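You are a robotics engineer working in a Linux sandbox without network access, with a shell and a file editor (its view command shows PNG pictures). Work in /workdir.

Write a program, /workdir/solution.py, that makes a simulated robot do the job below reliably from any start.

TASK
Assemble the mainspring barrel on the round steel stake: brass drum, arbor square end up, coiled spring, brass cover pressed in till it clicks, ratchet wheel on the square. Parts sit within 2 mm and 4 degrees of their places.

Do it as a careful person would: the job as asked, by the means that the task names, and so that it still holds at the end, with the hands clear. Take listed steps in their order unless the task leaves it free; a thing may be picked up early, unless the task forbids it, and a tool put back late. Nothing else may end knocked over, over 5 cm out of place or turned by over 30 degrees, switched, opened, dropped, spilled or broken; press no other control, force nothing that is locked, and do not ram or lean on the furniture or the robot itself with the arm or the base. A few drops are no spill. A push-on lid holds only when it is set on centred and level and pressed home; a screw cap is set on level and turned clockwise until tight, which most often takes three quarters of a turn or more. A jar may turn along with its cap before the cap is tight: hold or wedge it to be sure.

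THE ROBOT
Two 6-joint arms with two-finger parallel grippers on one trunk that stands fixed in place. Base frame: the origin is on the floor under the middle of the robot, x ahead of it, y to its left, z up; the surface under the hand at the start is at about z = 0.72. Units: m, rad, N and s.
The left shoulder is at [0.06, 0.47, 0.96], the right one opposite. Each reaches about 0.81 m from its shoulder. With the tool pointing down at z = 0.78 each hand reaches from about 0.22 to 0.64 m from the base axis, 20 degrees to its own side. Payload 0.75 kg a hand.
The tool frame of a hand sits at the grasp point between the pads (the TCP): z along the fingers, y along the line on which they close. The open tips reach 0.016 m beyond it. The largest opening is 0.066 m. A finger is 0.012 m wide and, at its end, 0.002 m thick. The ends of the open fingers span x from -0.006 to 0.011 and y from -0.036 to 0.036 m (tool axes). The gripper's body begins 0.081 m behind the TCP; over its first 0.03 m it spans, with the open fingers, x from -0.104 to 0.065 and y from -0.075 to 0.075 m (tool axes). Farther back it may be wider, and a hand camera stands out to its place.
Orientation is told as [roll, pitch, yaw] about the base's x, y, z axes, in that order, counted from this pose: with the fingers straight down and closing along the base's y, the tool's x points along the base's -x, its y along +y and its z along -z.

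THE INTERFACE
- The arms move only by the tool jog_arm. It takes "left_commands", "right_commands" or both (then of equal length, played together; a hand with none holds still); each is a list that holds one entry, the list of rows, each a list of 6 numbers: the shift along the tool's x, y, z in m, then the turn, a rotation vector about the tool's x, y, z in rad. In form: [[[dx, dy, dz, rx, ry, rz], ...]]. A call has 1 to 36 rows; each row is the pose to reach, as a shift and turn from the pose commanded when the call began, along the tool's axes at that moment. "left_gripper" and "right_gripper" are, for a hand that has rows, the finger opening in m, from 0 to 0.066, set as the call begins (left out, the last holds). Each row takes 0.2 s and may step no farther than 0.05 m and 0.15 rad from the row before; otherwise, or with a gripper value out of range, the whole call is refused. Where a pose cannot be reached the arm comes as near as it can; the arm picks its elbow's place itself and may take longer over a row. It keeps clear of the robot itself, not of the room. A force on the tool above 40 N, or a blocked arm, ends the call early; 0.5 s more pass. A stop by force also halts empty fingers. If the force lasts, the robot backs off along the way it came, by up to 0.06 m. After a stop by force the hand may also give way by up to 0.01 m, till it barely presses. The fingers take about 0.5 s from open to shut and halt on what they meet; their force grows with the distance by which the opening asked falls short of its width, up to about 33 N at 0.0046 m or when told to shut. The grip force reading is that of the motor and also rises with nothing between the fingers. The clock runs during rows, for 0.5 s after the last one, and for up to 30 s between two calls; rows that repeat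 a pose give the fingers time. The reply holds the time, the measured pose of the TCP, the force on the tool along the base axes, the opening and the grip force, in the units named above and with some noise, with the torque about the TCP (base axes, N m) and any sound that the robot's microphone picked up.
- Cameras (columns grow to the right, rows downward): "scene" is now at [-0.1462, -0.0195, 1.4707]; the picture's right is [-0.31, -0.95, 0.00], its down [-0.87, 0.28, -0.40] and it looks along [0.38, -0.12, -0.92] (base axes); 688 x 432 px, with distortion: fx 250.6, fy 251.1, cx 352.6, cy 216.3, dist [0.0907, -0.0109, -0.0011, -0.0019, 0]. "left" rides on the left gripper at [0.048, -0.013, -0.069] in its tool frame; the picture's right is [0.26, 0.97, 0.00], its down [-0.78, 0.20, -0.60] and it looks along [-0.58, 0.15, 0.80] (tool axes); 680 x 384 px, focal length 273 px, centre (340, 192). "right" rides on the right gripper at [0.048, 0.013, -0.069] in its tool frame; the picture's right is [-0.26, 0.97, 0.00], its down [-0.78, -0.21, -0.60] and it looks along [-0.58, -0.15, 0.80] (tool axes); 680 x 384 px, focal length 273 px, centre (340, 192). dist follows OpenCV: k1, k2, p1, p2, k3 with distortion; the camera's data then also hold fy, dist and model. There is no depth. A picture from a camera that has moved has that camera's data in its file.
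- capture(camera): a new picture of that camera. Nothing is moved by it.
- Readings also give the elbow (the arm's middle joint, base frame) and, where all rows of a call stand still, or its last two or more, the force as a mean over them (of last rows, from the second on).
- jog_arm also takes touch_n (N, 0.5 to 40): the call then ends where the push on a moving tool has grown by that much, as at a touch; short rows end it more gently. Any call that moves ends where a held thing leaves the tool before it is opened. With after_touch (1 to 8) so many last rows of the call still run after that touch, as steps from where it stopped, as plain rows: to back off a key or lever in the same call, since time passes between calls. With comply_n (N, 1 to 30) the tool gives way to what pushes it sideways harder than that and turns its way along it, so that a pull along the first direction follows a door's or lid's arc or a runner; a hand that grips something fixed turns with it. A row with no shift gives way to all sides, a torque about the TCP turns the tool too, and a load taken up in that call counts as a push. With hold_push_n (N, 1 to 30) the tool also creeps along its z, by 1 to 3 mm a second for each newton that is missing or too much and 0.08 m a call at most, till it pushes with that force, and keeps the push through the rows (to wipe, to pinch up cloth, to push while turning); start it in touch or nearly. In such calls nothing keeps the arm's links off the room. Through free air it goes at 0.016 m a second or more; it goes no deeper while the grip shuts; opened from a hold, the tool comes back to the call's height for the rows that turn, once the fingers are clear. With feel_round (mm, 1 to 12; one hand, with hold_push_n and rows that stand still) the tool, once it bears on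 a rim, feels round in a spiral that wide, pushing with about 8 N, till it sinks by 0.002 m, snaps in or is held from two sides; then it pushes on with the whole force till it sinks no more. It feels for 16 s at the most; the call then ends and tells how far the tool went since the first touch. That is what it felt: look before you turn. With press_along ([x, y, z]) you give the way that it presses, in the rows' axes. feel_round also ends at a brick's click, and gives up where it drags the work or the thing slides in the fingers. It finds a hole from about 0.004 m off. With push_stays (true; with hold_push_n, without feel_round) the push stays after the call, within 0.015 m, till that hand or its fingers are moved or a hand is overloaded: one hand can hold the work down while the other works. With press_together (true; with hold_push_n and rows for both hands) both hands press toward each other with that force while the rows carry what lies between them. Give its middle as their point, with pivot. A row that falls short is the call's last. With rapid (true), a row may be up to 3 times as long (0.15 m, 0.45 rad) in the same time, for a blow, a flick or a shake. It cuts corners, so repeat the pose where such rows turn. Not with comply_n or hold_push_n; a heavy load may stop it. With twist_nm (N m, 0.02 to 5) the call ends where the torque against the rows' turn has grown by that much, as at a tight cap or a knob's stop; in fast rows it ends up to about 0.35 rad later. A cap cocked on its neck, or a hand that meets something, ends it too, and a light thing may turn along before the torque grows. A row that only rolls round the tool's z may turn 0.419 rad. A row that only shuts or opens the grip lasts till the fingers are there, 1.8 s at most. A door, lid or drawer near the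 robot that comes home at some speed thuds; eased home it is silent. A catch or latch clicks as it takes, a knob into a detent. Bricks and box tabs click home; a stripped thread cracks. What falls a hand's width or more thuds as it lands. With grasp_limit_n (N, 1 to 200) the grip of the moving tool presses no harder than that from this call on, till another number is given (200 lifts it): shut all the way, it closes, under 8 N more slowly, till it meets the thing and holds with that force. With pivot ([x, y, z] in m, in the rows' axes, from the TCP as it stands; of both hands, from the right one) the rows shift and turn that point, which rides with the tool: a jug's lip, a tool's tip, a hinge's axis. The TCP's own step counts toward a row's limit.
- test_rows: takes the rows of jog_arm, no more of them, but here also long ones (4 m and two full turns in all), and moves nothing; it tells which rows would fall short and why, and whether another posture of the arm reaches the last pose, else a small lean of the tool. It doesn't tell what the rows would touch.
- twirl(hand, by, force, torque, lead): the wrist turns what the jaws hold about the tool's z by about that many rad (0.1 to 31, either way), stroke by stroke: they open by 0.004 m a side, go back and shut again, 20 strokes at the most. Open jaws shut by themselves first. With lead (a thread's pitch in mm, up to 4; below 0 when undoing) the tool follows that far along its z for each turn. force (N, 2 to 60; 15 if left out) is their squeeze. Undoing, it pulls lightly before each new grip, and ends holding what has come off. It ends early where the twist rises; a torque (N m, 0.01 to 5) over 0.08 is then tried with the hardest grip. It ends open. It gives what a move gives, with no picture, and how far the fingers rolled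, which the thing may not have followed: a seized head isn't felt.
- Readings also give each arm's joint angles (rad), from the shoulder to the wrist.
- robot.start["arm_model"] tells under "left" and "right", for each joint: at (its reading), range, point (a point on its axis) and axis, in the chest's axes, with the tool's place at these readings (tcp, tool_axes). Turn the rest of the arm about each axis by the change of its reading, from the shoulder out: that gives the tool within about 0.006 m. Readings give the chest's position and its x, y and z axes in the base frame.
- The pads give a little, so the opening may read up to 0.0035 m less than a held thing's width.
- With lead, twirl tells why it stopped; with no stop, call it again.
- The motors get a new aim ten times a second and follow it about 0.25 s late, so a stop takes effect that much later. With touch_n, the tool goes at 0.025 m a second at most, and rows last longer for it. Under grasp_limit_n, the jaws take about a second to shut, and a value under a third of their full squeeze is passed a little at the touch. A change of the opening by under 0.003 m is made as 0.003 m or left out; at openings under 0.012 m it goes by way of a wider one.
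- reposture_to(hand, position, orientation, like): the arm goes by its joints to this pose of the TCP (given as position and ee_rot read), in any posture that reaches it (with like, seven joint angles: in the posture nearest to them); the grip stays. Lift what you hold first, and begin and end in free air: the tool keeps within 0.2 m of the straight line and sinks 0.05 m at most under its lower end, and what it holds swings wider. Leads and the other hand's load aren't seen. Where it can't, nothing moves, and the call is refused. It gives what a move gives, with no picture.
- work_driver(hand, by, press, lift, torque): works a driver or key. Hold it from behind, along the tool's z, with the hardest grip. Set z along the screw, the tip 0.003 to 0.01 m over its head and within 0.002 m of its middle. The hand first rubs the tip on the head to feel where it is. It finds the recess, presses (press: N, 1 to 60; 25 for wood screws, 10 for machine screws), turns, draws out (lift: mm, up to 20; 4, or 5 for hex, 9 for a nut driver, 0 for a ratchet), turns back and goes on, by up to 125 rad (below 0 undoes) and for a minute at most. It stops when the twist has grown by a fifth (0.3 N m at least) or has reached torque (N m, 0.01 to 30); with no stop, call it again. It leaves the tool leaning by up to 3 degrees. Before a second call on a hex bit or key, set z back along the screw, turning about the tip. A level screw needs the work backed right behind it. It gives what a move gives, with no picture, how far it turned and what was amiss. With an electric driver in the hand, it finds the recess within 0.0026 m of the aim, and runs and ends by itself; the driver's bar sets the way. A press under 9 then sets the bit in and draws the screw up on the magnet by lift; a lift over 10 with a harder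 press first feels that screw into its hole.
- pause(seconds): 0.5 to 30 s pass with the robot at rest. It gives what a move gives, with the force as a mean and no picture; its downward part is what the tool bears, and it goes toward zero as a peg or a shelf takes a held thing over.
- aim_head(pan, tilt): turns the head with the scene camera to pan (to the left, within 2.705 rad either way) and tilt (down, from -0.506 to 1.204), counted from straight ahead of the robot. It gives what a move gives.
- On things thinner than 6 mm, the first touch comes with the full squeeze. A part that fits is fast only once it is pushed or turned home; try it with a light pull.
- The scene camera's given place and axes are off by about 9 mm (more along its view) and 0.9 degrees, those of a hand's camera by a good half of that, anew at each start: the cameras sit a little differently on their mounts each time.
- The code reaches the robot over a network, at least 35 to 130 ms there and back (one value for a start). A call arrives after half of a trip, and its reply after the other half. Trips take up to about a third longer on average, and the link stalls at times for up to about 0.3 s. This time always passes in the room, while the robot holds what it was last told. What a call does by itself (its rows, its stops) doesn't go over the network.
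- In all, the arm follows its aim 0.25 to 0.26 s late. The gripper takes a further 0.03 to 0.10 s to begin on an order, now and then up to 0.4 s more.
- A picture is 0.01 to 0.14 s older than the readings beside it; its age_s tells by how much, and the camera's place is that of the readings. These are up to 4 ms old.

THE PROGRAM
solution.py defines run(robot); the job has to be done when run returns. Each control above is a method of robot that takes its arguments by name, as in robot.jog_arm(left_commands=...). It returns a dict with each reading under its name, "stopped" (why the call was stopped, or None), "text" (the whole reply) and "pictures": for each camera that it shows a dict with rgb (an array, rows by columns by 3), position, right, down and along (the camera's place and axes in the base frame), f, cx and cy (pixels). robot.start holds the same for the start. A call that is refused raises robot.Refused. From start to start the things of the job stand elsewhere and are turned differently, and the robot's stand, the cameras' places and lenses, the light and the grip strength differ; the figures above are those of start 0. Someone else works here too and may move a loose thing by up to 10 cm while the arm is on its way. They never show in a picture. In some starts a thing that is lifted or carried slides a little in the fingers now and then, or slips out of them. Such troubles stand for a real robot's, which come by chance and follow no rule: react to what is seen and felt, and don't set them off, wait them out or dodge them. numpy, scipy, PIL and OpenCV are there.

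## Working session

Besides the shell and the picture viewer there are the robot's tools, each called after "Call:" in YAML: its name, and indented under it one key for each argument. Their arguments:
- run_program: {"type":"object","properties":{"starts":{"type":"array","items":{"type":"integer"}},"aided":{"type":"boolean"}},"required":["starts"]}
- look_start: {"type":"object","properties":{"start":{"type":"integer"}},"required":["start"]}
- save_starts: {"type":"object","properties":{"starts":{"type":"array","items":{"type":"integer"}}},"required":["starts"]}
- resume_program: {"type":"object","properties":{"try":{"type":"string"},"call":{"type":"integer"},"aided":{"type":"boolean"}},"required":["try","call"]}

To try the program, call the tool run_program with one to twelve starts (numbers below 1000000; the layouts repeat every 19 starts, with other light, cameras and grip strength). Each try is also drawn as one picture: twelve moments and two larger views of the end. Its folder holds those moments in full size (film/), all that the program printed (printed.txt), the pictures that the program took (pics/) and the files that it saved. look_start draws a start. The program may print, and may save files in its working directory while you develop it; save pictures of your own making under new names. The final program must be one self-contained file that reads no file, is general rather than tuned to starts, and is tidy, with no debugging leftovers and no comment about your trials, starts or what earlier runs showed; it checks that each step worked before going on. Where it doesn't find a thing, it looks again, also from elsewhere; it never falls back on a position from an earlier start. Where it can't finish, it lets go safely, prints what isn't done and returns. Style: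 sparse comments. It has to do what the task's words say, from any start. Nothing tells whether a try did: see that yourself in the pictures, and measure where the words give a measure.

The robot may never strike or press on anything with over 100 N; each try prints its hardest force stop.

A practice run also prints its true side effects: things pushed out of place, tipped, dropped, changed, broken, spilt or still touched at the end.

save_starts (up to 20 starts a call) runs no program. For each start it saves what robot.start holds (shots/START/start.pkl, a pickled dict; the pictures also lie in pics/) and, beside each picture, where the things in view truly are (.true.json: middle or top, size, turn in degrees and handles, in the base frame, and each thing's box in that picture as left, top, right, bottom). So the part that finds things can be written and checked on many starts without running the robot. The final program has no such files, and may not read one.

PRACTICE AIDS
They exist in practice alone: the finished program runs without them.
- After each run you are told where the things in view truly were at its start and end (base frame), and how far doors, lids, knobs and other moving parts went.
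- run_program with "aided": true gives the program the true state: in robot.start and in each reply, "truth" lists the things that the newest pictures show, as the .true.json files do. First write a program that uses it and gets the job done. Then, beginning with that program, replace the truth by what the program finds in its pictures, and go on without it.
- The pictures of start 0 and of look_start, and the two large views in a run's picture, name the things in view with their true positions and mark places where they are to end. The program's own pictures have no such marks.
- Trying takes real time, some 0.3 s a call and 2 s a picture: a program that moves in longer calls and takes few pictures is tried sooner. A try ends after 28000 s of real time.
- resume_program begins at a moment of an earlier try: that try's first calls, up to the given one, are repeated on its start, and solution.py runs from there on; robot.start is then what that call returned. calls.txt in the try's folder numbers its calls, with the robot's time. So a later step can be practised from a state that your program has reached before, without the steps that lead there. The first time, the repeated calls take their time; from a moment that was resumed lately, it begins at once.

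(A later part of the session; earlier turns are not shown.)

Call:
run_program:
  starts: [98,99,120,121,122,123,124,125,126,127,128,129]
  aided: true

```text
start 98: the program ran to its end; ended at 552 s after 367 calls; force stops 0; side effects: none; picture: runs/034_start98/film.png
truly, at the start (base frame, m): toothed barrel drum middle [0.292, 0.165, 0.731], turned 74.0 degrees; barrel arbor middle [0.341, 0.284, 0.758], turned -65.0 degrees; coiled mainspring middle [0.337, -0.02, 0.727], turned 67.0 degrees; ratchet wheel middle [0.455, -0.07, 0.726], turned 89.0 degrees; barrel cover middle [0.461, -0.194, 0.725], turned 161.0 degrees; arbor block middle [0.341, 0.284, 0.731], turned -65.0 degrees; round steel stake middle [0.42, 0.1, 0.735], turned -90.0 degrees; solder reel middle [0.545, 0.205, 0.732], turned 90.0 degrees; steel parts tray middle [0.56, 0.325, 0.729], turned 92.0 degrees; socket switch middle [0.578, 0.084, 0.751], turned to -12.0 degrees (shut -12.0, open 12.0); soldering iron rest middle [0.67, 0.23, 0.736], turned 90.0 degrees; lighter button middle [0.687, -0.062, 0.725], slid to -0.0 (shut 0.0, open 0.004)
truly, at the end (base frame, m): toothed barrel drum middle [0.42, 0.099, 0.757], turned 56.0 degrees; barrel arbor middle [0.42, 0.099, 0.766], turned -76.0 degrees; ratchet wheel middle [0.421, 0.099, 0.783], turned 104.0 degrees; barrel cover middle [0.42, 0.099, 0.772], turned 33.0 degrees; tub lid middle [0.538, -0.625, 0.756], turned 90.0 degrees; black screw tub middle [0.538, -0.625, 0.739], turned 90.0 degrees; arbor block middle [0.34, 0.285, 0.731], turned -65.0 degrees; steel parts tray middle [0.56, 0.325, 0.729], turned 92.0 degrees; solder reel middle [0.545, 0.205, 0.732], turned 90.0 degrees
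truly, parts that move: socket switch turns from -12 (shut) to 12 (open) degrees: -12 at the start, -12 to -12 on the way, -12 at the end; lighter button slides from 0 (shut) to 4 (open) mm: -0 at the start, -0 to -0 on the way, -0 at the end
trouble: the stake was not seen past the part
trouble: the right arm stopped short: stopped in row 6 (right hand): the held t
trouble: the left arm stopped short: stopped in row 6 (left hand): the held thi
The barrel is assembled.

start 99: the program ran to its end; ended at 500 s after 314 calls; force stops 0; side effects: none; picture: runs/034_start99/film.png
truly, at the start (base frame, m): toothed barrel drum middle [0.484, 0.101, 0.731], turned -149.0 degrees; barrel arbor middle [0.389, 0.21, 0.758], turned -125.0 degrees; coiled mainspring middle [0.522, -0.296, 0.727], turned 107.0 degrees; ratchet wheel middle [0.435, -0.112, 0.726], turned -153.0 degrees; barrel cover middle [0.375, 0.092, 0.725], turned 21.0 degrees; arbor block middle [0.389, 0.21, 0.731], turned -125.0 degrees; round steel stake middle [0.47, 0.0, 0.735], turned -90.0 degrees; solder reel middle [0.595, 0.105, 0.732], turned 90.0 degrees; steel parts tray middle [0.61, 0.225, 0.729], turned 92.0 degrees; socket switch middle [0.628, -0.016, 0.751], turned to -12.0 degrees (shut -12.0, open 12.0); soldering iron rest middle [0.72, 0.13, 0.736], turned 90.0 degrees
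truly, at the end (base frame, m): toothed barrel drum middle [0.471, 0.0, 0.757], turned -37.0 degrees; barrel arbor middle [0.471, 0.0, 0.766], turned -167.0 degrees; ratchet wheel middle [0.471, 0.0, 0.783], turned 13.0 degrees; barrel cover middle [0.471, 0.0, 0.772], turned -2.0 degrees; tub lid middle [0.588, -0.725, 0.756], turned 90.0 degrees; black screw tub middle [0.588, -0.725, 0.739], turned 90.0 degrees; arbor block middle [0.391, 0.206, 0.731], turned -125.0 degrees
truly, parts that move: socket switch turns from -12 (shut) to 12 (open) degrees: -12 at the start, -12 to -12 on the way, -12 at the end; lighter button slides from 0 (shut) to 4 (open) mm: -0 at the start, -0 to -0 on the way, -0 at the end
The barrel is assembled.

start 120: the program ran to its end; ended at 685 s after 419 calls; force stops 0; side effects: none; picture: runs/034_start120/film.png
truly, at the start (base frame, m): toothed barrel drum middle [0.532, -0.175, 0.731], turned -22.0 degrees; barrel arbor middle [0.52, 0.19, 0.758], turned -85.0 degrees; coiled mainspring middle [0.437, 0.216, 0.727], turned -9.0 degrees; ratchet wheel middle [0.413, -0.259, 0.726], turned -69.0 degrees; barrel cover middle [0.429, -0.117, 0.725], turned -88.0 degrees; arbor block middle [0.52, 0.19, 0.731], turned -85.0 degrees; round steel stake middle [0.52, 0.0, 0.735], turned -90.0 degrees; solder reel middle [0.645, 0.105, 0.732], turned 90.0 degrees; steel parts tray middle [0.66, 0.225, 0.729], turned 92.0 degrees; socket switch middle [0.678, -0.015, 0.751], turned to -12.0 degrees (shut -12.0, open 12.0); soldering iron rest middle [0.77, 0.13, 0.736], turned 90.0 degrees
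truly, at the end (base frame, m): toothed barrel drum middle [0.52, -0.001, 0.757], turned 158.0 degrees; barrel arbor middle [0.52, -0.001, 0.766], turned -127.0 degrees; ratchet wheel middle [0.521, -0.001, 0.783], turned 53.0 degrees; barrel cover middle [0.52, -0.001, 0.772], turned 57.0 degrees; tub lid middle [0.638, -0.725, 0.756], turned 90.0 degrees; black screw tub middle [0.638, -0.725, 0.739], turned 90.0 degrees
truly, parts that move: socket switch turns from -12 (shut) to 12 (open) degrees: -12 at the start, -12 to -12 on the way, -12 at the end; red power button slides from 0 (shut) to 3 (open) mm: -0 at the start, -0 to -0 on the way, -0 at the end
trouble: the ratchet has slid to the very tips of the fingers
trouble: the ratchet has slid to the very tips of the fingers
The barrel is assembled.

start 121: the program ran to its end; ended at 350 s after 249 calls; force stops 0; side effects: none; picture: runs/034_start121/film.png
truly, at the start (base frame, m): toothed barrel drum middle [0.319, 0.261, 0.731], turned -142.0 degrees; barrel arbor middle [0.256, 0.385, 0.758], turned -90.0 degrees; coiled mainspring middle [0.29, -0.115, 0.727], turned -94.0 degrees; ratchet wheel middle [0.265, -0.03, 0.726], turned -122.0 degrees; barrel cover middle [0.279, 0.064, 0.725], turned 12.0 degrees; arbor block middle [0.256, 0.385, 0.731], turned -90.0 degrees; round steel stake middle [0.37, 0.15, 0.735], turned -90.0 degrees; solder reel middle [0.495, 0.255, 0.732], turned 90.0 degrees; steel parts tray middle [0.51, 0.375, 0.729], turned 92.0 degrees; socket switch middle [0.528, 0.134, 0.751], turned to -12.0 degrees (shut -12.0, open 12.0); soldering iron rest middle [0.62, 0.28, 0.736], turned 90.0 degrees
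truly, at the end (base frame, m): 
truly, parts that move: socket switch turns from -12 (shut) to 12 (open) degrees: -12 at the start, -12 to -12 on the way, -12 at the end; lighter button slides from 0 (shut) to 4 (open) mm: -0 at the start, -0 to -0 on the way, -0 at the end
The barrel is assembled.

start 122: the program ran to its end; ended at 454 s after 296 calls; force stops 0; side effects: none; picture: runs/034_start122/film.png
truly, at the start (base frame, m): toothed barrel drum middle [0.405, -0.102, 0.731], turned -18.0 degrees; barrel arbor middle [0.332, 0.2, 0.758], turned -58.0 degrees; coiled mainspring middle [0.426, 0.142, 0.727], turned 158.0 degrees; ratchet wheel middle [0.403, -0.264, 0.726], turned -107.0 degrees; barrel cover middle [0.301, 0.016, 0.725], turned 7.0 degrees; arbor block middle [0.332, 0.2, 0.731], turned -58.0 degrees; round steel stake middle [0.42, 0.0, 0.735], turned -90.0 degrees; solder reel middle [0.545, 0.105, 0.732], turned 90.0 degrees; socket switch middle [0.578, -0.016, 0.751], turned to -12.0 degrees (shut -12.0, open 12.0); steel parts tray middle [0.56, 0.225, 0.729], turned 92.0 degrees
truly, at the end (base frame, m): toothed barrel drum middle [0.42, -0.001, 0.757], turned 77.0 degrees; barrel arbor middle [0.42, -0.001, 0.766], turned -90.0 degrees; ratchet wheel middle [0.42, -0.001, 0.783], turned -90.0 degrees; barrel cover middle [0.42, -0.001, 0.772], turned -22.0 degrees; tub lid middle [0.538, -0.725, 0.756], turned 90.0 degrees; black screw tub middle [0.538, -0.725, 0.739], turned 90.0 degrees; arbor block middle [0.333, 0.199, 0.731], turned -58.0 degrees; steel parts tray middle [0.56, 0.225, 0.729], turned 92.0 degrees
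truly, parts that move: socket switch turns from -12 (shut) to 12 (open) degrees: -12 at the start, -12 to -12 on the way, -12 at the end; red power button slides from 0 (shut) to 3 (open) mm: -0 at the start, -0 to -0 on the way, -0 at the end
The barrel is assembled.

start 123: the program ran to its end; ended at 442 s after 305 calls; force stops 0; side effects: none; picture: runs/034_start123/film.png
truly, at the start (base frame, m): toothed barrel drum middle [0.388, 0.16, 0.731], turned 172.0 degrees; barrel arbor middle [0.408, 0.286, 0.758], turned -106.0 degrees; coiled mainspring middle [0.307, 0.25, 0.727], turned -140.0 degrees; ratchet wheel middle [0.463, 0.139, 0.726], turned -51.0 degrees; barrel cover middle [0.399, -0.122, 0.725], turned -32.0 degrees; round steel stake middle [0.42, 0.05, 0.735], turned -90.0 degrees; arbor block middle [0.408, 0.286, 0.731], turned -106.0 degrees; socket switch middle [0.578, 0.034, 0.751], turned to -12.0 degrees (shut -12.0, open 12.0); steel parts tray middle [0.56, 0.275, 0.729], turned 92.0 degrees; solder reel middle [0.545, 0.155, 0.732], turned 90.0 degrees; lighter button middle [0.687, -0.112, 0.725], slid to -0.0 (shut 0.0, open 0.004)
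truly, at the end (base frame, m): toothed barrel drum middle [0.421, 0.049, 0.757], turned 39.0 degrees; barrel arbor middle [0.421, 0.049, 0.766], turned -143.0 degrees; ratchet wheel middle [0.421, 0.049, 0.783], turned 127.0 degrees; barrel cover middle [0.421, 0.049, 0.772], turned -63.0 degrees; tub lid middle [0.538, -0.675, 0.756], turned 90.0 degrees; black screw tub middle [0.538, -0.675, 0.739], turned 90.0 degrees; arbor block middle [0.409, 0.286, 0.731], turned -106.0 degrees; steel parts tray middle [0.56, 0.275, 0.729], turned 92.0 degrees
truly, parts that move: socket switch turns from -12 (shut) to 12 (open) degrees: -12 at the start, -12 to -12 on the way, -12 at the end; lighter button slides from 0 (shut) to 4 (open) mm: -0 at the start, -0 to -0 on the way, -0 at the end
trouble: the cover was not found
The barrel is assembled.

start 124: the program ran to its end; ended at 576 s after 368 calls; force stops 0; side effects: none; picture: runs/034_start124/film.png
truly, at the start (base frame, m): toothed barrel drum middle [0.499, 0.107, 0.731], turned 75.0 degrees; barrel arbor middle [0.412, 0.192, 0.758], turned -80.0 degrees; coiled mainspring middle [0.48, -0.199, 0.727], turned 126.0 degrees; ratchet wheel middle [0.452, -0.096, 0.726], turned -6.0 degrees; barrel cover middle [0.573, -0.094, 0.725], turned 116.0 degrees; round steel stake middle [0.52, 0.0, 0.735], turned -90.0 degrees; arbor block middle [0.412, 0.192, 0.731], turned -80.0 degrees; socket switch middle [0.678, -0.016, 0.751], turned to -12.0 degrees (shut -12.0, open 12.0)
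truly, at the end (base frame, m): toothed barrel drum middle [0.52, 0.001, 0.757], turned 156.0 degrees; barrel arbor middle [0.519, 0.0, 0.766], turned -147.0 degrees; ratchet wheel middle [0.52, 0.0, 0.783], turned -147.0 degrees; barrel cover middle [0.52, 0.001, 0.772], turned 77.0 degrees; tub lid middle [0.638, -0.725, 0.756], turned 90.0 degrees; black screw tub middle [0.638, -0.725, 0.739], turned 90.0 degrees; arbor block middle [0.412, 0.191, 0.731], turned -80.0 degrees
truly, parts that move: socket switch turns from -12 (shut) to 12 (open) degrees: -12 at the start, -12 to -12 on the way, -12 at the end; red power button slides from 0 (shut) to 3 (open) mm: -0 at the start, -0 to -0 on the way, -0 at the end; meter dial turns from 0 (shut) to -100 (open) degrees: -0 at the start, -0 to -0 on the way, -0 at the end
trouble: the drum was not found
The barrel is assembled.

start 125: the program ran to its end; ended at 486 s after 316 calls; force stops 0; side effects: none; picture: runs/034_start125/film.png
truly, at the start (base frame, m): toothed barrel drum middle [0.412, -0.155, 0.731], turned -86.0 degrees; barrel arbor middle [0.439, 0.205, 0.758], turned -63.0 degrees; coiled mainspring middle [0.533, -0.224, 0.727], turned -110.0 degrees; ratchet wheel middle [0.427, 0.081, 0.726], turned -169.0 degrees; barrel cover middle [0.333, 0.057, 0.725], turned 35.0 degrees; arbor block middle [0.439, 0.205, 0.731], turned -63.0 degrees; round steel stake middle [0.47, 0.0, 0.735], turned -90.0 degrees; solder reel middle [0.595, 0.105, 0.732], turned 90.0 degrees; socket switch middle [0.628, -0.016, 0.751], turned to -12.0 degrees (shut -12.0, open 12.0); steel parts tray middle [0.61, 0.225, 0.729], turned 92.0 degrees
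truly, at the end (base frame, m): toothed barrel drum middle [0.472, -0.002, 0.757], turned -107.0 degrees; barrel arbor middle [0.472, -0.002, 0.766], turned -106.0 degrees; ratchet wheel middle [0.472, -0.002, 0.783], turned 164.0 degrees; barrel cover middle [0.472, -0.002, 0.772], turned -6.0 degrees; tub lid middle [0.588, -0.725, 0.756], turned 90.0 degrees; black screw tub middle [0.588, -0.725, 0.739], turned 90.0 degrees; arbor block middle [0.439, 0.205, 0.731], turned -63.0 degrees
truly, parts that move: socket switch turns from -12 (shut) to 12 (open) degrees: -12 at the start, -12 to -12 on the way, -12 at the end; meter dial turns from 0 (shut) to -100 (open) degrees: -0 at the start, -0 to -0 on the way, -0 at the end; lighter button slides from 0 (shut) to 4 (open) mm: -0 at the start, -0 to -0 on the way, -0 at the end
The barrel is assembled.

start 126: the program ran to its end; ended at 505 s after 307 calls; force stops 0; side effects: none; picture: runs/034_start126/film.png
truly, at the start (base frame, m): toothed barrel drum middle [0.354, 0.185, 0.731], turned 99.0 degrees; barrel arbor middle [0.459, 0.233, 0.758], turned -112.0 degrees; coiled mainspring middle [0.34, -0.21, 0.727], turned -140.0 degrees; ratchet wheel middle [0.377, -0.052, 0.726], turned -147.0 degrees; barrel cover middle [0.523, -0.121, 0.725], turned -101.0 degrees; round steel stake middle [0.47, 0.05, 0.735], turned -90.0 degrees; arbor block middle [0.459, 0.233, 0.731], turned -112.0 degrees; socket switch middle [0.628, 0.034, 0.751], turned to -12.0 degrees (shut -12.0, open 12.0); solder reel middle [0.595, 0.155, 0.732], turned 90.0 degrees; lighter button middle [0.737, -0.112, 0.725], slid to -0.0 (shut 0.0, open 0.004); steel parts tray middle [0.61, 0.275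, 0.729], turned 92.0 degrees; orange lighter middle [0.773, -0.114, 0.725], turned -174.0 degrees
truly, at the end (base frame, m): toothed barrel drum middle [0.47, 0.049, 0.757], turned 58.0 degrees; barrel arbor middle [0.471, 0.049, 0.766], turned -149.0 degrees; ratchet wheel middle [0.471, 0.049, 0.783], turned 121.0 degrees; barrel cover middle [0.47, 0.049, 0.772], turned 165.0 degrees; tub lid middle [0.588, -0.675, 0.756], turned 90.0 degrees; black screw tub middle [0.588, -0.675, 0.739], turned 90.0 degrees; arbor block middle [0.459, 0.234, 0.731], turned -113.0 degrees; steel parts tray middle [0.61, 0.275, 0.729], turned 92.0 degrees
truly, parts that move: socket switch turns from -12 (shut) to 12 (open) degrees: -12 at the start, -12 to -12 on the way, -12 at the end; lighter button slides from 0 (shut) to 4 (open) mm: -0 at the start, -0 to -0 on the way, -0 at the end; meter dial turns from 0 (shut) to -100 (open) degrees: -0 at the start, -0 to -0 on the way, -0 at the end
The barrel is assembled.

start 127: the program ran to its end; ended at 481 s after 317 calls; force stops 0; side effects: none; picture: runs/034_start127/film.png
truly, at the start (base frame, m): toothed barrel drum middle [0.315, 0.049, 0.731], turned -21.0 degrees; barrel arbor middle [0.351, 0.236, 0.758], turned -69.0 degrees; coiled mainspring middle [0.427, 0.146, 0.727], turned 159.0 degrees; ratchet wheel middle [0.362, -0.138, 0.726], turned -29.0 degrees; barrel cover middle [0.467, -0.107, 0.725], turned -50.0 degrees; arbor block middle [0.351, 0.236, 0.731], turned -69.0 degrees; steel parts tray middle [0.56, 0.275, 0.729], turned 92.0 degrees; solder reel middle [0.545, 0.155, 0.732], turned 90.0 degrees; round steel stake middle [0.42, 0.05, 0.735], turned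 -90.0 degrees; socket switch middle [0.578, 0.034, 0.751], turned to -12.0 degrees (shut -12.0, open 12.0); soldering iron rest middle [0.67, 0.18, 0.736], turned 90.0 degrees
truly, at the end (base frame, m): toothed barrel drum middle [0.421, 0.05, 0.757], turned -43.0 degrees; barrel arbor middle [0.421, 0.05, 0.766], turned -90.0 degrees; coiled mainspring middle [0.421, 0.05, 0.757], turned -177.0 degrees; ratchet wheel middle [0.362, -0.138, 0.726], turned -29.0 degrees; barrel cover middle [0.394, 0.0, 0.74], turned 37.0 degrees; tub lid middle [0.538, -0.675, 0.756], turned 90.0 degrees; black screw tub middle [0.538, -0.675, 0.739], turned 90.0 degrees; arbor block middle [0.351, 0.235, 0.731], turned -69.0 degrees; steel parts tray middle [0.56, 0.275, 0.729], turned 92.0 degrees
truly, parts that move: socket switch turns from -12 (shut) to 12 (open) degrees: -12 at the start, -12 to -12 on the way, -12 at the end; lighter button slides from 0 (shut) to 4 (open) mm: -0 at the start, -0 to -0 on the way, -0 at the end; meter dial turns from 0 (shut) to -100 (open) degrees: -0 at the start, -0 to -0 on the way, -0 at the end
trouble: the left arm stopped short: stopped in row 14 (left hand): the held th
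trouble: the cover has slid to the very tips of the fingers
trouble: the cover has slid to the very tips of the fingers
trouble: the left arm stopped short: stopped in row 32 (left hand): the held th
trouble: the cover was not found
trouble: the cover was not found
trouble: the cover was not found
trouble: the cover was not found
Not done: cover, ratchet, because the cover was not found.

start 128: the program ran to its end; ended at 381 s after 265 calls; force stops 0; side effects: none; picture: runs/034_start128/film.png
truly, at the start (base frame, m): toothed barrel drum middle [0.422, 0.16, 0.731], turned -137.0 degrees; barrel arbor middle [0.46, 0.276, 0.758], turned -86.0 degrees; coiled mainspring middle [0.525, 0.171, 0.727], turned 34.0 degrees; ratchet wheel middle [0.48, -0.036, 0.726], turned 87.0 degrees; barrel cover middle [0.421, -0.181, 0.725], turned -55.0 degrees; arbor block middle [0.46, 0.276, 0.731], turned -86.0 degrees; round steel stake middle [0.52, 0.05, 0.735], turned -90.0 degrees; steel parts tray middle [0.66, 0.275, 0.729], turned 92.0 degrees; solder reel middle [0.645, 0.155, 0.732], turned 90.0 degrees; socket switch middle [0.678, 0.035, 0.751], turned to -12.0 degrees (shut -12.0, open 12.0)
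truly, at the end (base frame, m): toothed barrel drum middle [0.521, 0.048, 0.757], turned -175.0 degrees; barrel arbor middle [0.521, 0.049, 0.766], turned -135.0 degrees; ratchet wheel middle [0.521, 0.049, 0.783], turned 135.0 degrees; barrel cover middle [0.521, 0.048, 0.772], turned 40.0 degrees; arbor block middle [0.459, 0.277, 0.731], turned -86.0 degrees; tub lid middle [0.638, -0.675, 0.756], turned 90.0 degrees; black screw tub middle [0.638, -0.675, 0.739], turned 90.0 degrees
truly, parts that move: socket switch turns from -12 (shut) to 12 (open) degrees: -12 at the start, -12 to -12 on the way, -12 at the end
The barrel is assembled.

start 129: the program ran to its end; ended at 324 s after 242 calls; force stops 0; side effects: none; picture: runs/034_start129/film.png
truly, at the start (base frame, m): toothed barrel drum middle [0.366, 0.196, 0.731], turned -54.0 degrees; barrel arbor middle [0.415, 0.303, 0.758], turned -100.0 degrees; coiled mainspring middle [0.403, -0.098, 0.727], turned 24.0 degrees; ratchet wheel middle [0.39, 0.111, 0.726], turned -80.0 degrees; barrel cover middle [0.497, 0.188, 0.725], turned 116.0 degrees; arbor block middle [0.415, 0.303, 0.731], turned -100.0 degrees; round steel stake middle [0.47, 0.05, 0.735], turned -90.0 degrees; steel parts tray middle [0.61, 0.275, 0.729], turned 92.0 degrees; socket switch middle [0.628, 0.034, 0.751], turned to -12.0 degrees (shut -12.0, open 12.0); solder reel middle [0.595, 0.155, 0.732], turned 90.0 degrees; soldering iron rest middle [0.72, 0.18, 0.736], turned 90.0 degrees
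truly, at the end (base frame, m): toothed barrel drum middle [0.47, 0.049, 0.757], turned -83.0 degrees; barrel arbor middle [0.47, 0.049, 0.766], turned -145.0 degrees; ratchet wheel middle [0.47, 0.048, 0.783], turned -145.0 degrees; barrel cover middle [0.47, 0.049, 0.772], turned 125.0 degrees; tub lid middle [0.588, -0.675, 0.756], turned 90.0 degrees; arbor block middle [0.415, 0.303, 0.731], turned -100.0 degrees; black screw tub middle [0.588, -0.675, 0.739], turned 90.0 degrees; steel parts tray middle [0.61, 0.275, 0.729], turned 92.0 degrees
truly, parts that move: socket switch turns from -12 (shut) to 12 (open) degrees: -12 at the start, -12 to -12 on the way, -12 at the end; lighter button slides from 0 (shut) to 4 (open) mm: -0 at the start, -0 to -0 on the way, -0 at the end
The barrel is assembled.
```

```bash
cd /workdir; cat src/a_base.py src/b1_shape.py src/b2_parts.py
```

```text
"""Assembles the mainspring barrel on the stake. Lengths are in mm, angles in rad."""
import contextlib
import copy
from collections import namedtuple

import cv2
import numpy as np

UP = np.array([0.0, 0.0, 1.0])
YAWS = np.arange(48) * np.pi / 24
TOOL_DOWN = np.diag([-1.0, 1.0, -1.0])


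class Trouble(Exception):
    """A step did not work."""


class Misfit(Trouble):
    """The part has to be taken hold of anew."""


class Lost(Trouble):
    def __init__(self, name):
        super().__init__(f"the {name} was not found")
        self.name = name


def unit(v):
    return v / np.linalg.norm(v, axis=-1, keepdims=True)


def rot(w):
    return cv2.Rodrigues(np.asarray(w, float))[0]


def rotvec(R):
    w = np.array([R[2, 1] - R[1, 2], R[0, 2] - R[2, 0], R[1, 0] - R[0, 1]]) / 2
    s, c = np.linalg.norm(w), (np.trace(R) - 1) / 2
    if s < 1e-4 and c < 0:
        return cv2.Rodrigues(np.ascontiguousarray(R))[0].ravel()
    return w * np.arctan2(s, c) / max(s, 1e-12)


def proper(R):
    u, _, v = np.linalg.svd(R)
    return u @ v


def pose(R=None, p=(0, 0, 0)):
    T = np.eye(4)
    T[:3, :3] = np.eye(3) if R is None else R
    T[:3, 3] = p
    return T


def inv(T):
    return pose(T[:3, :3].T, -T[:3, :3].T @ T[:3, 3])


def apply(T, P):
    return np.asarray(P, float) @ T[:3, :3].T + T[:3, 3]


def lifted(z):
    return pose(p=(0, 0, z))


def spun(angle):
    return pose(rot(UP * angle))


def shifted(T, d):
    return pose(T[:3, :3], T[:3, 3] + d)


def swing(a, b):
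    """The smallest turn that takes direction a to direction b."""
    w = np.cross(a, b)
    s = np.linalg.norm(w)
    return rot(w * np.arctan2(s, a @ b) / max(s, 1e-12))


def angle_between(a, b):
    return np.arctan2(np.linalg.norm(np.cross(a, b)), a @ b)


def wrap(a, period=2 * np.pi):
    return (a + period / 2) % period - period / 2


def from_rpy(e):
    return rot([0, 0, e[2]]) @ rot([0, e[1], 0]) @ rot([e[0], 0, 0]) @ TOOL_DOWN


def to_rpy(R):
    M = R @ TOOL_DOWN
    return [np.arctan2(M[2, 1], M[2, 2]), -np.arcsin(np.clip(M[2, 0], -1, 1)), np.arctan2(M[1, 0], M[0, 0])]


def heading(T):
    return np.arctan2(T[1, 0], T[0, 0])


def apart(a, b):
    return np.hypot(a[0] - b[0], a[1] - b[1])


def best(scored):
    return max(scored, key=lambda entry: entry[0])
def square(half, z):
    return np.array([[half, half, z], [-half, half, z], [-half, -half, z], [half, -half, z]], float)


def circle(r, z, n=32):
    a = np.arange(n) * 2 * np.pi / n
    return np.c_[r * np.cos(a), r * np.sin(a), np.full(n, z)]


def loop(P):
    return list(zip(P, np.roll(P, -1, axis=0)))


class Shape:
    """The edges that a thing shows, and the bodies that hide them. It stands on z = 0."""

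    def __init__(self, rings=(), walls=(), lines=(), profiles=(), boxes=()):
        self.rings = np.reshape(rings, (-1, 2)).astype(float)
        self.walls = np.reshape(walls, (-1, 3)).astype(float)
        self.lines = np.reshape(lines, (-1, 2, 3)).astype(float)
        self.boxes = np.reshape(boxes, (-1, 3)).astype(float)
        self.faces = np.reshape([f for p in profiles for f in loop(np.array(p, float))], (-1, 2, 2))

    def __add__(self, other):
        both = Shape()
        for name in vars(both):
            setattr(both, name, np.concatenate([getattr(self, name), getattr(other, name)]))
        return both

    def corners(self):
        return np.vstack([circle(r, z) for r, z in self.rings] + [self.lines.reshape(-1, 3)])

    def hides(self, P, eye, skin=0.3):
        D = unit(eye - P) + 1e-9
        (r0, z0), (r1, z1) = self.faces.transpose(1, 2, 0)[..., None]
        z1 = np.where(np.abs(z1 - z0) < 1e-3, z0 + 1e-3, z1)
        slope = (r1 - r0) / (z1 - z0)
        r = r0 + slope * (P[:, 2] - z0)
        a = (D[:, :2] ** 2).sum(1) - (slope * D[:, 2]) ** 2
        b = (P[:, :2] * D[:, :2]).sum(1) - r * slope * D[:, 2]
        root = b * b - a * ((P[:, :2] ** 2).sum(1) - r * r)
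        out = np.zeros(len(P), bool)
        for sign in (-1, 1):
            s = (sign * np.sqrt(np.abs(root)) - b) / a
            part = (P[:, 2] + s * D[:, 2] - z0) / (z1 - z0)
            out |= ((root > 0) & (s > skin) & (part > 0) & (part < 1)).any(0)
        for half, low, high in self.boxes:
            s = (np.array([[-half, -half, low], [half, half, high]])[:, None] - P) / D
            out |= s.max(0).min(1) > np.maximum(s.min(0).max(1), 0) + skin
        return out

    def edges(self, eye, step):
        """Points on the edges that show from the eye, with the edges' directions."""
        points, ways = [], []
        for r, z in self.rings:
            P = circle(r, z, int(max(8, 2 * np.pi * r / step)))
            points.append(P)
            ways.append(P[:, [1, 0, 2]] * [-1 / r, 1 / r, 0])
        lines = list(self.lines)
        far = np.hypot(eye[0], eye[1])
        for r, z0, z1 in self.walls[self.walls[:, 0] < far]:
            for a in np.arctan2(eye[1], eye[0]) + np.array([-1, 1]) * np.arccos(r / far):
                lines.append([np.array([(r + 0.01) * np.cos(a), (r + 0.01) * np.sin(a), z]) for z in (z0, z1)])
        for a, b in lines:
            n = int(np.linalg.norm(np.cross(b - a, unit(eye - a))) / step + 0.3)
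            points.append(a + np.outer((np.arange(n) + 0.5) / max(n, 1), b - a))
            ways.append(np.tile(unit(b - a), (n, 1)))
        points, ways = np.vstack(points), np.vstack(ways)
        shown = ~self.hides(points, eye)
        return points[shown], ways[shown]


class Group:
    """Shapes with their poses. They hide each other; screens only hide."""

    def __init__(self, members, screens=()):
        self.members, self.screens = list(members), list(screens)

    def corners(self):
        return np.vstack([apply(T, shape.corners()) for shape, T in self.members])

    def edges(self, eye, step):
        points, ways = [], []
        for shape, T in self.members:
            P, W = shape.edges(apply(inv(T), eye), step)
            P, W = apply(T, P), W @ T[:3, :3].T
            for other, U in self.members + self.screens:
                if other is not shape:
                    shown = ~other.hides(apply(inv(U), P), apply(inv(U), eye))
                    P, W = P[shown], W[shown]
            points.append(P)
            ways.append(W)
        return np.vstack(points), np.vstack(ways)
def turned(profile, rings, walls=()):
    """A lathe part. The rings and walls that show are given by their corners in the profile."""
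    return Shape([profile[i] for i in rings], [(*profile[i], profile[i + 1][1]) for i in walls], profiles=[profile])


def prism(half, z0, z1):
    edges = loop(square(half, z0)) + loop(square(half, z1)) + list(zip(square(half, z0), square(half, z1)))
    return Shape(lines=edges, boxes=[(half, z0, z1)])


def finger_corners(width, side, back):
    """Near-outer, near-inner and far-inner edge of a finger, so far back from its tip."""
    return np.array([[-4.9 - 0.21 * back, side * (width / 2 + 1.85 + 0.42 * back), back],
                     [-4.9 - 0.30 * back, side * (width / 2 + 0.094 * back), back],
                     [4.9 + 0.35 * back, side * (width / 2 + 0.094 * back), back]])


def finger_tips(width):
    lines = []
    for side in (-1, 1):
        tip, near, far = (finger_corners(width, side, back) for back in (0, 1, 22))
        lines += [(near[0], far[0]), (near[2], far[2]), (tip[1] + [1, 0, 0], tip[2] - [1, 0, 0])]
    return Shape(lines=lines)


SAW = np.stack([circle(14.5, 3, 24), apply(spun(0.267), circle(17.4, 3, 24))], 1).reshape(-1, 3)
SQUARE_HOLE = Shape(lines=loop(square(2.9, 11)))
TOOTHLESS = turned([(3.2, 0), (15.5, 0), (15.5, 3), (7.5, 3), (7.5, 11), (3.2, 11)], range(2, 6), [3])
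SHAPES = {
    "stake": turned([(4.4, 5), (0, 5), (0, 0), (40, 0), (40, 28.8), (39, 29.8), (31.6, 29.8), (30.45, 28.8), (30.45, 26), (4.4, 26)],
                    range(3, 10), [3]),
    "drum": turned([(4.3, 0), (29, 0), (29, 4.7), (26.3, 4.7), (26.3, 23.2), (23.9, 23.2), (23.9, 20), (22, 20), (22, 3.8), (4.8, 3.8)],
                   range(3, 10), [3]),
    "arbor": turned([(0, 0), (4, 0), (4, 12), (7, 12), (7, 26.5), (5.5, 28.5), (4, 28.5), (4, 39.3), (0, 39.3)], range(1, 8), [1, 3, 6])
    + prism(2.65, 39.3, 57),
    "spring": turned([(9.2, 0), (20.2, 0), (20.2, 15), (9.2, 15)], range(4), [1]),
    "cover": turned([(4.05, 0), (23.3, 0), (23.3, 2.6), (8.95, 2.6), (7.9, 3.65), (7.9, 10.7), (4.05, 10.7)], range(1, 7), [4]),
    "ratchet": turned([(0, 0), (14.3, 0), (14.3, 3), (7.5, 3), (7.5, 11), (0, 11)], [3, 4], [3]) + Shape(lines=loop(SAW)) + SQUARE_HOLE,
    "block": prism(30, 0, 22),
}
ARBOR_OVER_BLOCK = Group([(SHAPES["arbor"], np.eye(4))], [(SHAPES["block"], lifted(-10))])
# The pose of a part that has fallen over, on its place.
TOPPLED = {"cover": pose(TOOL_DOWN, UP * 10.7), "ratchet": pose(TOOL_DOWN, UP * 11), "arbor": pose(rot([0, -np.pi / 2, 0]), (28.5, 0, 7))}
SHAPES.update({
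    "arbor in block": Group([(SHAPES["arbor"], np.eye(4)), (SHAPES["block"], lifted(-10))]),
    "cover hub": Shape([(7.9, 10.7)]),
    "ratchet hub": Shape([(7.5, 11)]),
    "toppled cover": turned([(4.05, 8.1), (23.3, 8.1), (23.3, 10.7), (4.05, 10.7)], range(1, 4)),
    "toppled ratchet": Shape(lines=loop(apply(TOPPLED["ratchet"], SAW * [1, 1, 0]))),
    "toppled arbor": Group([(turned([(0, 0), (4, 0), (4, 12), (7, 12), (7, 26.5), (5.5, 28.5), (4, 28.5), (4, 39.3), (3, 39.3), (3, 57), (0, 57)],
                                    (1, 3, 4, 7, 9), (1, 3, 6, 8)), TOPPLED["arbor"])]),
})

RIM, SPRING_RELEASE = 49.2, 42.8
# Over the table: a part's foot when seated, and where it enters. Over its foot: its top and the finger tips. Its width there.
Part = namedtuple("Part", "seat entry top grasp width")
PARTS = {
    "drum": Part(26.0, 29.8, 23.2, 11.5, 52.6),
    "arbor": Part(17.7, 29.7, 57.0, 23.0, 13.0),
    "spring": Part(29.7, RIM, 15.0, 10.0, 41.2),
    "cover": Part(46.1, 74.7, 10.7, 5.0, 14.5),
    "ratchet": Part(57.0, 74.7, 11.0, 5.3, 13.5),
    "toppled cover": Part(None, None, 10.7, 2.5, 46.0),
    "toppled ratchet": Part(None, None, 11.0, 2.5, 31.5),
    "toppled arbor": Part(None, None, 14.0, 2.5, 6.7),
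}
ORDER = ("drum", "arbor", "spring", "cover", "ratchet")
KEYED = ("arbor", "ratchet", "toppled arbor", "toppled ratchet")
HUBBED = ("cover", "ratchet")
```

```bash
cd /workdir; cat src/b3_view.py src/c_kin.py
```

```text
COLOUR_AXES = np.array([[0.33, 0.34, 0.33], [0.9, -0.9, 0.0], [0.4, 0.4, -0.8]], np.float32)


def sample(image, uv):
    uv = np.asarray(uv, np.float32).reshape(len(uv), -1, 2)
    return cv2.remap(image, uv, None, cv2.INTER_LINEAR, borderMode=cv2.BORDER_CONSTANT)


def slopes(image):
    return [cv2.Scharr(image, cv2.CV_32F, dx, 1 - dx, scale=1 / 32) for dx in (1, 0)]


class View:
    """A picture in which shapes are looked for. Poses are in the camera's frame."""

    def __init__(self, picture):
        self.rgb = picture["rgb"].astype(np.float32)
        self.K = np.array([[picture["f"], 0, picture["cx"] - 0.5], [0, picture["f"], picture["cy"] - 0.5], [0, 0, 1]])
        self.f = picture["f"]
        self.levels = [cv2.GaussianBlur(self.rgb, (0, 0), 0.55) @ COLOUR_AXES.T]
        for _ in range(2):
            self.levels.append(cv2.pyrDown(self.levels[-1]))
        self.gx, self.gy = slopes(self.levels[0])
        self.free = np.zeros(self.rgb.shape[:2], np.uint8)
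        self.free[3:-3, 3:-3] = 1

    def softened(self, blur):
        new = copy.copy(self)
        new.levels = [cv2.GaussianBlur(level, (0, 0), blur / 2 ** i) for i, level in enumerate(self.levels)]
        new.gx, new.gy = slopes(new.levels[0])
        return new

    def project(self, P):
        return P[..., :2] / np.maximum(P[..., 2:], 1.0) * self.f + self.K[:2, 2]

    def hull(self, P):
        out = np.zeros_like(self.free)
        uv = np.clip(self.project(P), -3000, 3000)
        return cv2.fillConvexPoly(out, cv2.convexHull(np.round(uv).astype(np.int32)), 1)

    def silhouette(self, shape, T):
        out = np.zeros_like(self.free)
        for face in shape.faces:
            a, b = (np.round(self.project(apply(T, circle(*corner)))).astype(np.int32) for corner in face)
            for quad in np.stack([a, b, np.roll(b, 1, 0), np.roll(a, 1, 0)], 1):
                cv2.fillConvexPoly(out, cv2.convexHull(quad), 1)
        for half, low, high in shape.boxes:
            out |= self.hull(apply(T, np.vstack([square(half, low), square(half, high)])))
        return out

    def without(self, mask, margin=2):
        new = copy.copy(self)
        new.free = self.free & (1 - cv2.dilate(mask, np.ones((2 * margin + 1,) * 2, np.uint8)))
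        return new

    def outline(self, shape, T, gap=2.0):
        """The shape's edge points that are in plain view, and the share of all that they make up."""
        depth = apply(T, shape.corners().mean(0))[2]
        P, ways = shape.edges(inv(T)[:3, 3], gap * max(depth, 30) / self.f)
        if not len(P):
            return P, ways, 0.0
        free = sample(self.free, self.project(apply(T, P))).ravel() > 0
        return P[free], ways[free], free.mean()

    def crossings(self, T, P, ways, reach):
        """For each edge point: its place and normal in the picture, and the picture's edges along that normal."""
        X = apply(T, P)
        uv = self.project(X)
        t = unit(self.project(X + 0.1 * ways @ T[:3, :3].T) - uv + 1e-9)
        n = t[:, ::-1] * [-1, 1]
        s = np.arange(-np.ceil(reach) - 1, np.ceil(reach) + 1.01, 0.5)
        at = uv[:, None] + s[:, None] * n[:, None]
        gx, gy = (sum(sample(g, at + k * t[:, None]) for k in (-1, 0, 1)) / 3 for g in (self.gx, self.gy))
        across, along = (np.linalg.norm(gx * d[:, None, :1] + gy * d[:, None, 1:], axis=2) for d in (n, t))
        before, peak, after = across[:, :-4], across[:, 2:-2], across[:, 4:]
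        crest = (peak >= across[:, 1:-3]) & (peak > across[:, 3:-1])
        offset = s[2:-2] + np.clip(0.5 * (before - after) / np.minimum(before - 2 * peak + after, -1e-3), -0.6, 0.6)
        along = along[:, 2:-2]
        strength = crest * np.maximum(peak ** 2 - 3 * along ** 2, 0) / (peak ** 2 + along ** 2 + 25)
        return X, n, offset, strength

    def score(self, shape, T):
        P, ways, share = self.outline(shape, T)
        if len(P) < 12:
            return 0.0
        _, _, offset, strength = self.crossings(T, P, ways, 1)
        return float((strength * np.exp(-0.5 * (offset / 0.6) ** 2)).max(1).mean() * min(1, 0.7 + share))

    def fit(self, shape, T, prior, spreads=(2.0, 1.4, 1.0, 0.7, 0.5, 0.4)):
        """Moves the shape till its edges lie on the picture's."""
        for i, spread in enumerate(spreads):
            if i % 3 == 0:
                P, ways, _ = self.outline(shape, T)
            if len(P) < 12:
                break
            X, n, offset, strength = self.crossings(T, P, ways, 2.2 * spread)
            pull = np.c_[n, -(n * X[:, :2]).sum(1) / X[:, 2]] * (self.f / X[:, 2:]) @ T[:3, :3]
            J = np.c_[pull, np.cross(P - prior.pivot, pull)]
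            error, stiffness = prior.pull(T)
            x = np.zeros(6)
            for _ in range(3):
                w = strength * np.exp(-0.5 * ((offset - (J @ x)[:, None]) / spread) ** 2)
                w /= (w.sum(1, keepdims=True) + 0.15) * max(1.0, spread) ** 2
                x = np.linalg.solve(J.T * w.sum(1) @ J + stiffness, J.T @ (w * offset).sum(1) - stiffness @ error)
            T = T @ prior.step(x)
        return T

    def settle(self, shape, T, prior):
        """The best of several fits, begun around T. Returns its score and pose."""
        def rated(T):
            return self.score(shape, T) * prior.credit(T), T

        kept = best(rated(self.fit(shape, T, p, (3.0, 2.2, 1.6, 1.2, 0.8, 0.5))) for p in (prior, prior.untiltable()))
        tilt = min(prior.tilt, 0.05)
        for _ in range(2):
            before, T = kept
            pivot = apply(T, prior.pivot)
            nudges = [shifted(T, pivot * s * min(0.03, prior.along / pivot[2])) for s in (-1, 1)]
            nudges += [T @ prior.step(s * tilt * np.eye(6)[i]) for i in (3, 4) for s in (-1, 1) if tilt > 0.015]
            for N in nudges:
                kept = best([kept, rated(self.fit(shape, N, prior, (1.4, 0.9, 0.6)))])
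            if kept[0] < before + 0.02:
                break
        return rated(self.fit(shape, kept[1], prior, (0.6, 0.5, 0.4)))

    def shake(self, shape, kept, prior, enough):
        """Fits anew from all round a scored pose, since one ring of a shape may have taken another's place."""
        for nudge in np.random.default_rng(0).normal(size=(80, 6)) * [1.5, 1.5, 5, 0.06, 0.06, 0]:
            if kept[0] < enough:
                T = self.fit(shape, kept[1] @ prior.step(nudge), prior, (2.2, 1.6, 1.2, 0.8, 0.6, 0.5))
                kept = best([kept, (self.score(shape, T) * prior.credit(T), T)])
        return kept

    def candidates(self, shape, T, reach, depth_error, spins=(0.0,), count=4):
        """The likeliest poses of the shape on the plane of T, within reach of it."""
        corners = shape.corners()
        middle = corners[:, 2].mean()
        grain = np.hypot(corners[:, 0], corners[:, 1]).max() / 20
        height = inv(T)[2, 3] - middle
        tile = min(2 * reach, 0.25 * height)
        steps = int(np.ceil(reach / tile - 0.5))
        scales = 1 + 0.05 * np.arange(-round(30 * depth_error / height), round(30 * depth_error / height) + 1)
        found = []
        for x, y in tile * (np.mgrid[-steps:steps + 1, -steps:steps + 1].reshape(2, -1).T):
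            if np.hypot(x, y) < reach + 0.7 * tile:
                found += self.search_tile(shape, T @ pose(p=(x, y, 0)), middle, tile, grain, scales, spins)
        kept = []
        for _, C in sorted(found, key=lambda f: -f[0]):
            spot = self.project(apply(C, UP * middle))
            if len(kept) < count and all(np.linalg.norm(spot - s) > 3 * grain * self.f / C[2, 3] for s, _ in kept):
                kept.append((spot, C))
        return [C for _, C in kept]

    def search_tile(self, shape, T, middle, tile, grain, scales, spins):
        eye, centre = inv(T)[:3, 3], apply(T, UP * middle)
        spot = self.project(centre)
        margin = 0.5 * tile * self.f / max(centre[2], 1)
        if centre[2] < 30 or np.any(spot < -margin) or np.any(spot > np.add(self.free.shape[::-1], margin)) \
                or np.hypot(eye[0], eye[1]) > 2.2 * (eye[2] - middle):
            return []
        templates = []
        for spin in spins:
            P, ways = (v @ spun(spin)[:3, :3].T for v in shape.edges(apply(spun(-spin), eye), 1.5 * grain))
            a, b = ((eye + (X - eye) * (middle - eye[2]) / (X[:, 2:] - eye[2]))[:, :2] for X in (P, P + 0.1 * ways))
            twice = 2 * np.arctan2(*(b - a).T[::-1])
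            templates += [(spin, s, a * s / grain, -np.cos(twice), -np.sin(twice)) for s in scales]
        shift = int(tile / grain / 2) + 2
        half = int(max(np.abs(t[2]).max() for t in templates)) + 2
        size = 2 * (half + shift) + 1
        plane = np.array([[grain, 0, -grain * (half + shift)], [0, grain, -grain * (half + shift)], [0, 0, 1]])
        H = self.K @ np.c_[T[:3, :2], centre] @ plane
        level = int(np.clip(np.log2(grain * self.f / centre[2]) + 0.5, 0, 2))
        flags = cv2.INTER_LINEAR | cv2.WARP_INVERSE_MAP
        top = cv2.warpPerspective(self.levels[level], np.diag([0.5 ** level, 0.5 ** level, 1]) @ H, (size, size), flags=flags)
        free = cv2.erode(cv2.warpPerspective(self.free, H, (size, size), flags=flags), np.ones((3, 3), np.uint8))
        if free.mean() < 0.15:
            return []
        gx, gy = slopes(cv2.GaussianBlur(top, (0, 0), 0.5))
        xx, yy, xy = (gx * gx).sum(2), (gy * gy).sum(2), (gx * gy).sum(2)
        plus, cross = (free * m / (xx + yy + 36) for m in (xx - yy, 2 * xy))
        found = []
        for spin, s, uv, cos, sin in templates:
            u, v = np.round(uv + half).astype(int).T
            response = 0
            for field, weights in ((plus, cos), (cross, sin)):
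                kernel = np.zeros((2 * half + 1,) * 2, np.float32)
                np.add.at(kernel, (v, u), weights / len(u))
                response = response + cv2.matchTemplate(field, kernel, cv2.TM_CCORR)
            _, value, _, at = cv2.minMaxLoc(response)
            C = T @ pose(p=np.r_[(np.array(at) - shift) * grain, 0]) @ spun(spin)
            found.append((value, shifted(C, apply(C, UP * middle) * (1 / s - 1))))
        return found


class Prior:
    """A pose as expected, and by how much it may be off: across, along its z, in tilt and in spin."""

    def __init__(self, T, across, along, tilt, spin=1e-4, height=0.0):
        self.T, self.along, self.tilt, self.pivot = T, along, tilt, UP * height
        self.stiffness = np.diag(1 / np.array([across, across, along, tilt, tilt, spin]) ** 2)

    def step(self, x):
        R = rot(x[3:])
        return pose(R, x[:3] + self.pivot - R @ self.pivot)

    def pull(self, T):
        shift = (apply(T, self.pivot) - apply(self.T, self.pivot)) @ T[:3, :3]
        axis = self.T[:3, 2] @ T[:3, :3]
        return np.r_[shift, axis[1], -axis[0], 0], self.stiffness

    def credit(self, T):
        error, stiffness = self.pull(T)
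        return 1 / (1 + (error @ stiffness @ error / 30) ** 2)

    def untiltable(self):
        new = copy.copy(self)
        new.stiffness = self.stiffness * [1, 1, 1, 300, 300, 1]
        return new


def recognise(view, name, shape, T, reach, depth, tilt):
    """Looks for a thing near a pose in the camera's frame. Returns the fit, over 1 where it is good, and the pose."""
    middle, wide = shape.corners()[:, 2].mean(), reach > 20
    if name == "spring":
        view = view.softened(1.0)
    spins = {"arbor": YAWS[:12], "toppled arbor": YAWS, "toppled ratchet": YAWS[:3] / 1.5}.get(name, YAWS[:1]) if wide else YAWS[:1]
    starts = view.candidates(TOOTHLESS if name == "ratchet" else shape, T, reach, depth, spins, 4 if wide else 2) + [T]
    if shape is SHAPES["arbor"] and wide:
        for way in circle(0.15, 0, 6):
            starts += view.candidates(shape, T @ Prior(T, 1, 1, 1, height=middle).step(np.r_[0, 0, 0, way]), reach, depth, spins[::2], 2)
    if name == "ratchet" and wide:
        starts = [view.settle(TOOTHLESS, C, Prior(C, 8, depth, tilt, height=middle))[1] for C in starts]
        starts = [C @ spun(k * np.pi / 36) for C in starts for k in range(3)]
    spin = 0.1 if name in KEYED else 1e-4
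    score, T, start = best((*view.settle(shape, C, Prior(C, 8, depth, tilt, spin, middle)), C) for C in starts)
    if wide and name != "spring" and score > 0.2:
        score, T = view.shake(shape, (score, T), Prior(pose(start[:3, :3], T[:3, 3]), 8, 1.5 * depth, tilt, spin, middle), 0.54)
    if name == "ratchet":
        hole, T = best((view.score(SQUARE_HOLE, U), U) for U in (T @ spun(k * np.pi / 12) for k in range(-2, 4)))
        score += hole
    D.show(view, [(shape, T)], f"{name} {score:.2f}")  #dev
    return score / {"ratchet": 0.52, "spring": 0.33, "toppled cover": 0.48, "toppled ratchet": 0.2, "toppled arbor": 0.25}.get(name, 0.36), T
class Chain:
    """Kinematics of one arm from the robot's own model."""

    JOINTS = [0, 1, 3, 4, 5, 6]

    def __init__(self, start, side):
        model = start["arm_model"][side]
        chest = pose(proper(np.array(start["chest axes"]).T), 1000 * np.array(start["chest position"]))
        self.at = np.array(model["at"])[self.JOINTS]
        self.range = np.array(model["range"])[self.JOINTS]
        self.point = apply(chest, 1000 * np.array(model["point"])[self.JOINTS])
        self.axis = unit(np.array(model["axis"])[self.JOINTS]) @ chest[:3, :3].T
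        self.tool = chest @ pose(proper(np.array(model["tool_axes"]).T), 1000 * np.array(model["tcp"]))
        self.shoulder, elbow, wrist = self.point[[1, 2, 4]]
        self.links = np.linalg.norm(elbow - self.shoulder), np.linalg.norm(wrist - elbow)
        self.wrist_in_tool = apply(inv(self.tool), wrist)

    def forward(self, q):
        """The tool's pose and its Jacobian."""
        R, t, axes, points = np.eye(3), np.zeros(3), [], []
        for a, p, d in zip(self.axis, self.point, q - self.at):
            axes.append(R @ a)
            points.append(R @ p + t)
            M = rot(a * d)
            R, t = R @ M, R @ (p - M @ p) + t
        T = pose(R, t) @ self.tool
        axes = np.array(axes)
        return T, np.vstack([np.cross(axes, T[:3, 3] - points).T, axes.T])

    def polish(self, T, q):
        q = np.array(q, float)
        for _ in range(8):
            now, J = self.forward(q)
            e = np.r_[T[:3, 3] - now[:3, 3], 200 * rotvec(T[:3, :3] @ now[:3, :3].T)]
            if np.abs(e).max() < 1e-3:
                break
            J[3:] *= 200
            q += np.clip(np.linalg.solve(J.T @ J + 0.01 * np.eye(6), J.T @ e), -0.2, 0.2)
        return q

    def inverse(self, T):
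        """Joints for a pose, elbow up and wrist bent down; None where there are none."""
        def turn(axis, a, b):
            a, b = a - axis * (a @ axis), b - axis * (b @ axis)
            return np.arctan2(np.cross(a, b) @ axis, a @ b)

        (upper, fore), ax = self.links, self.axis
        want = apply(T, self.wrist_in_tool) - self.shoulder
        span = np.linalg.norm(want)
        if not 120 < span < upper + fore - 1:
            return None
        elbow, wrist = self.point[2] - self.shoulder, self.point[4] - self.shoulder
        bend = np.arccos((span ** 2 - upper ** 2 - fore ** 2) / (2 * upper * fore))
        now = turn(ax[2], elbow, wrist - elbow)
        d2 = np.sign(now) * bend - now
        d0 = turn(ax[0], wrist, want)
        d1 = turn(ax[1], elbow + rot(ax[2] * d2) @ (wrist - elbow), rot(-ax[0] * d0) @ want)
        M = (rot(ax[0] * d0) @ rot(ax[1] * d1) @ rot(ax[2] * d2)).T @ T[:3, :3] @ self.tool[:3, :3].T
        now = turn(ax[4], ax[3], ax[5])
        d4 = np.sign(now) * angle_between(ax[3], M @ ax[5]) - now
        d3 = turn(ax[3], rot(ax[4] * d4) @ ax[5], M @ ax[5])
        d5 = turn(ax[5], ax[4], (rot(ax[3] * d3) @ rot(ax[4] * d4)).T @ M @ ax[4])
        q = self.polish(T, wrap(self.at + [d0, d1, d2, d3, d4, d5]))
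        inside = (q > self.range[:, 0] + 0.03) & (q < self.range[:, 1] - 0.03)
        return q if inside.all() else None
```

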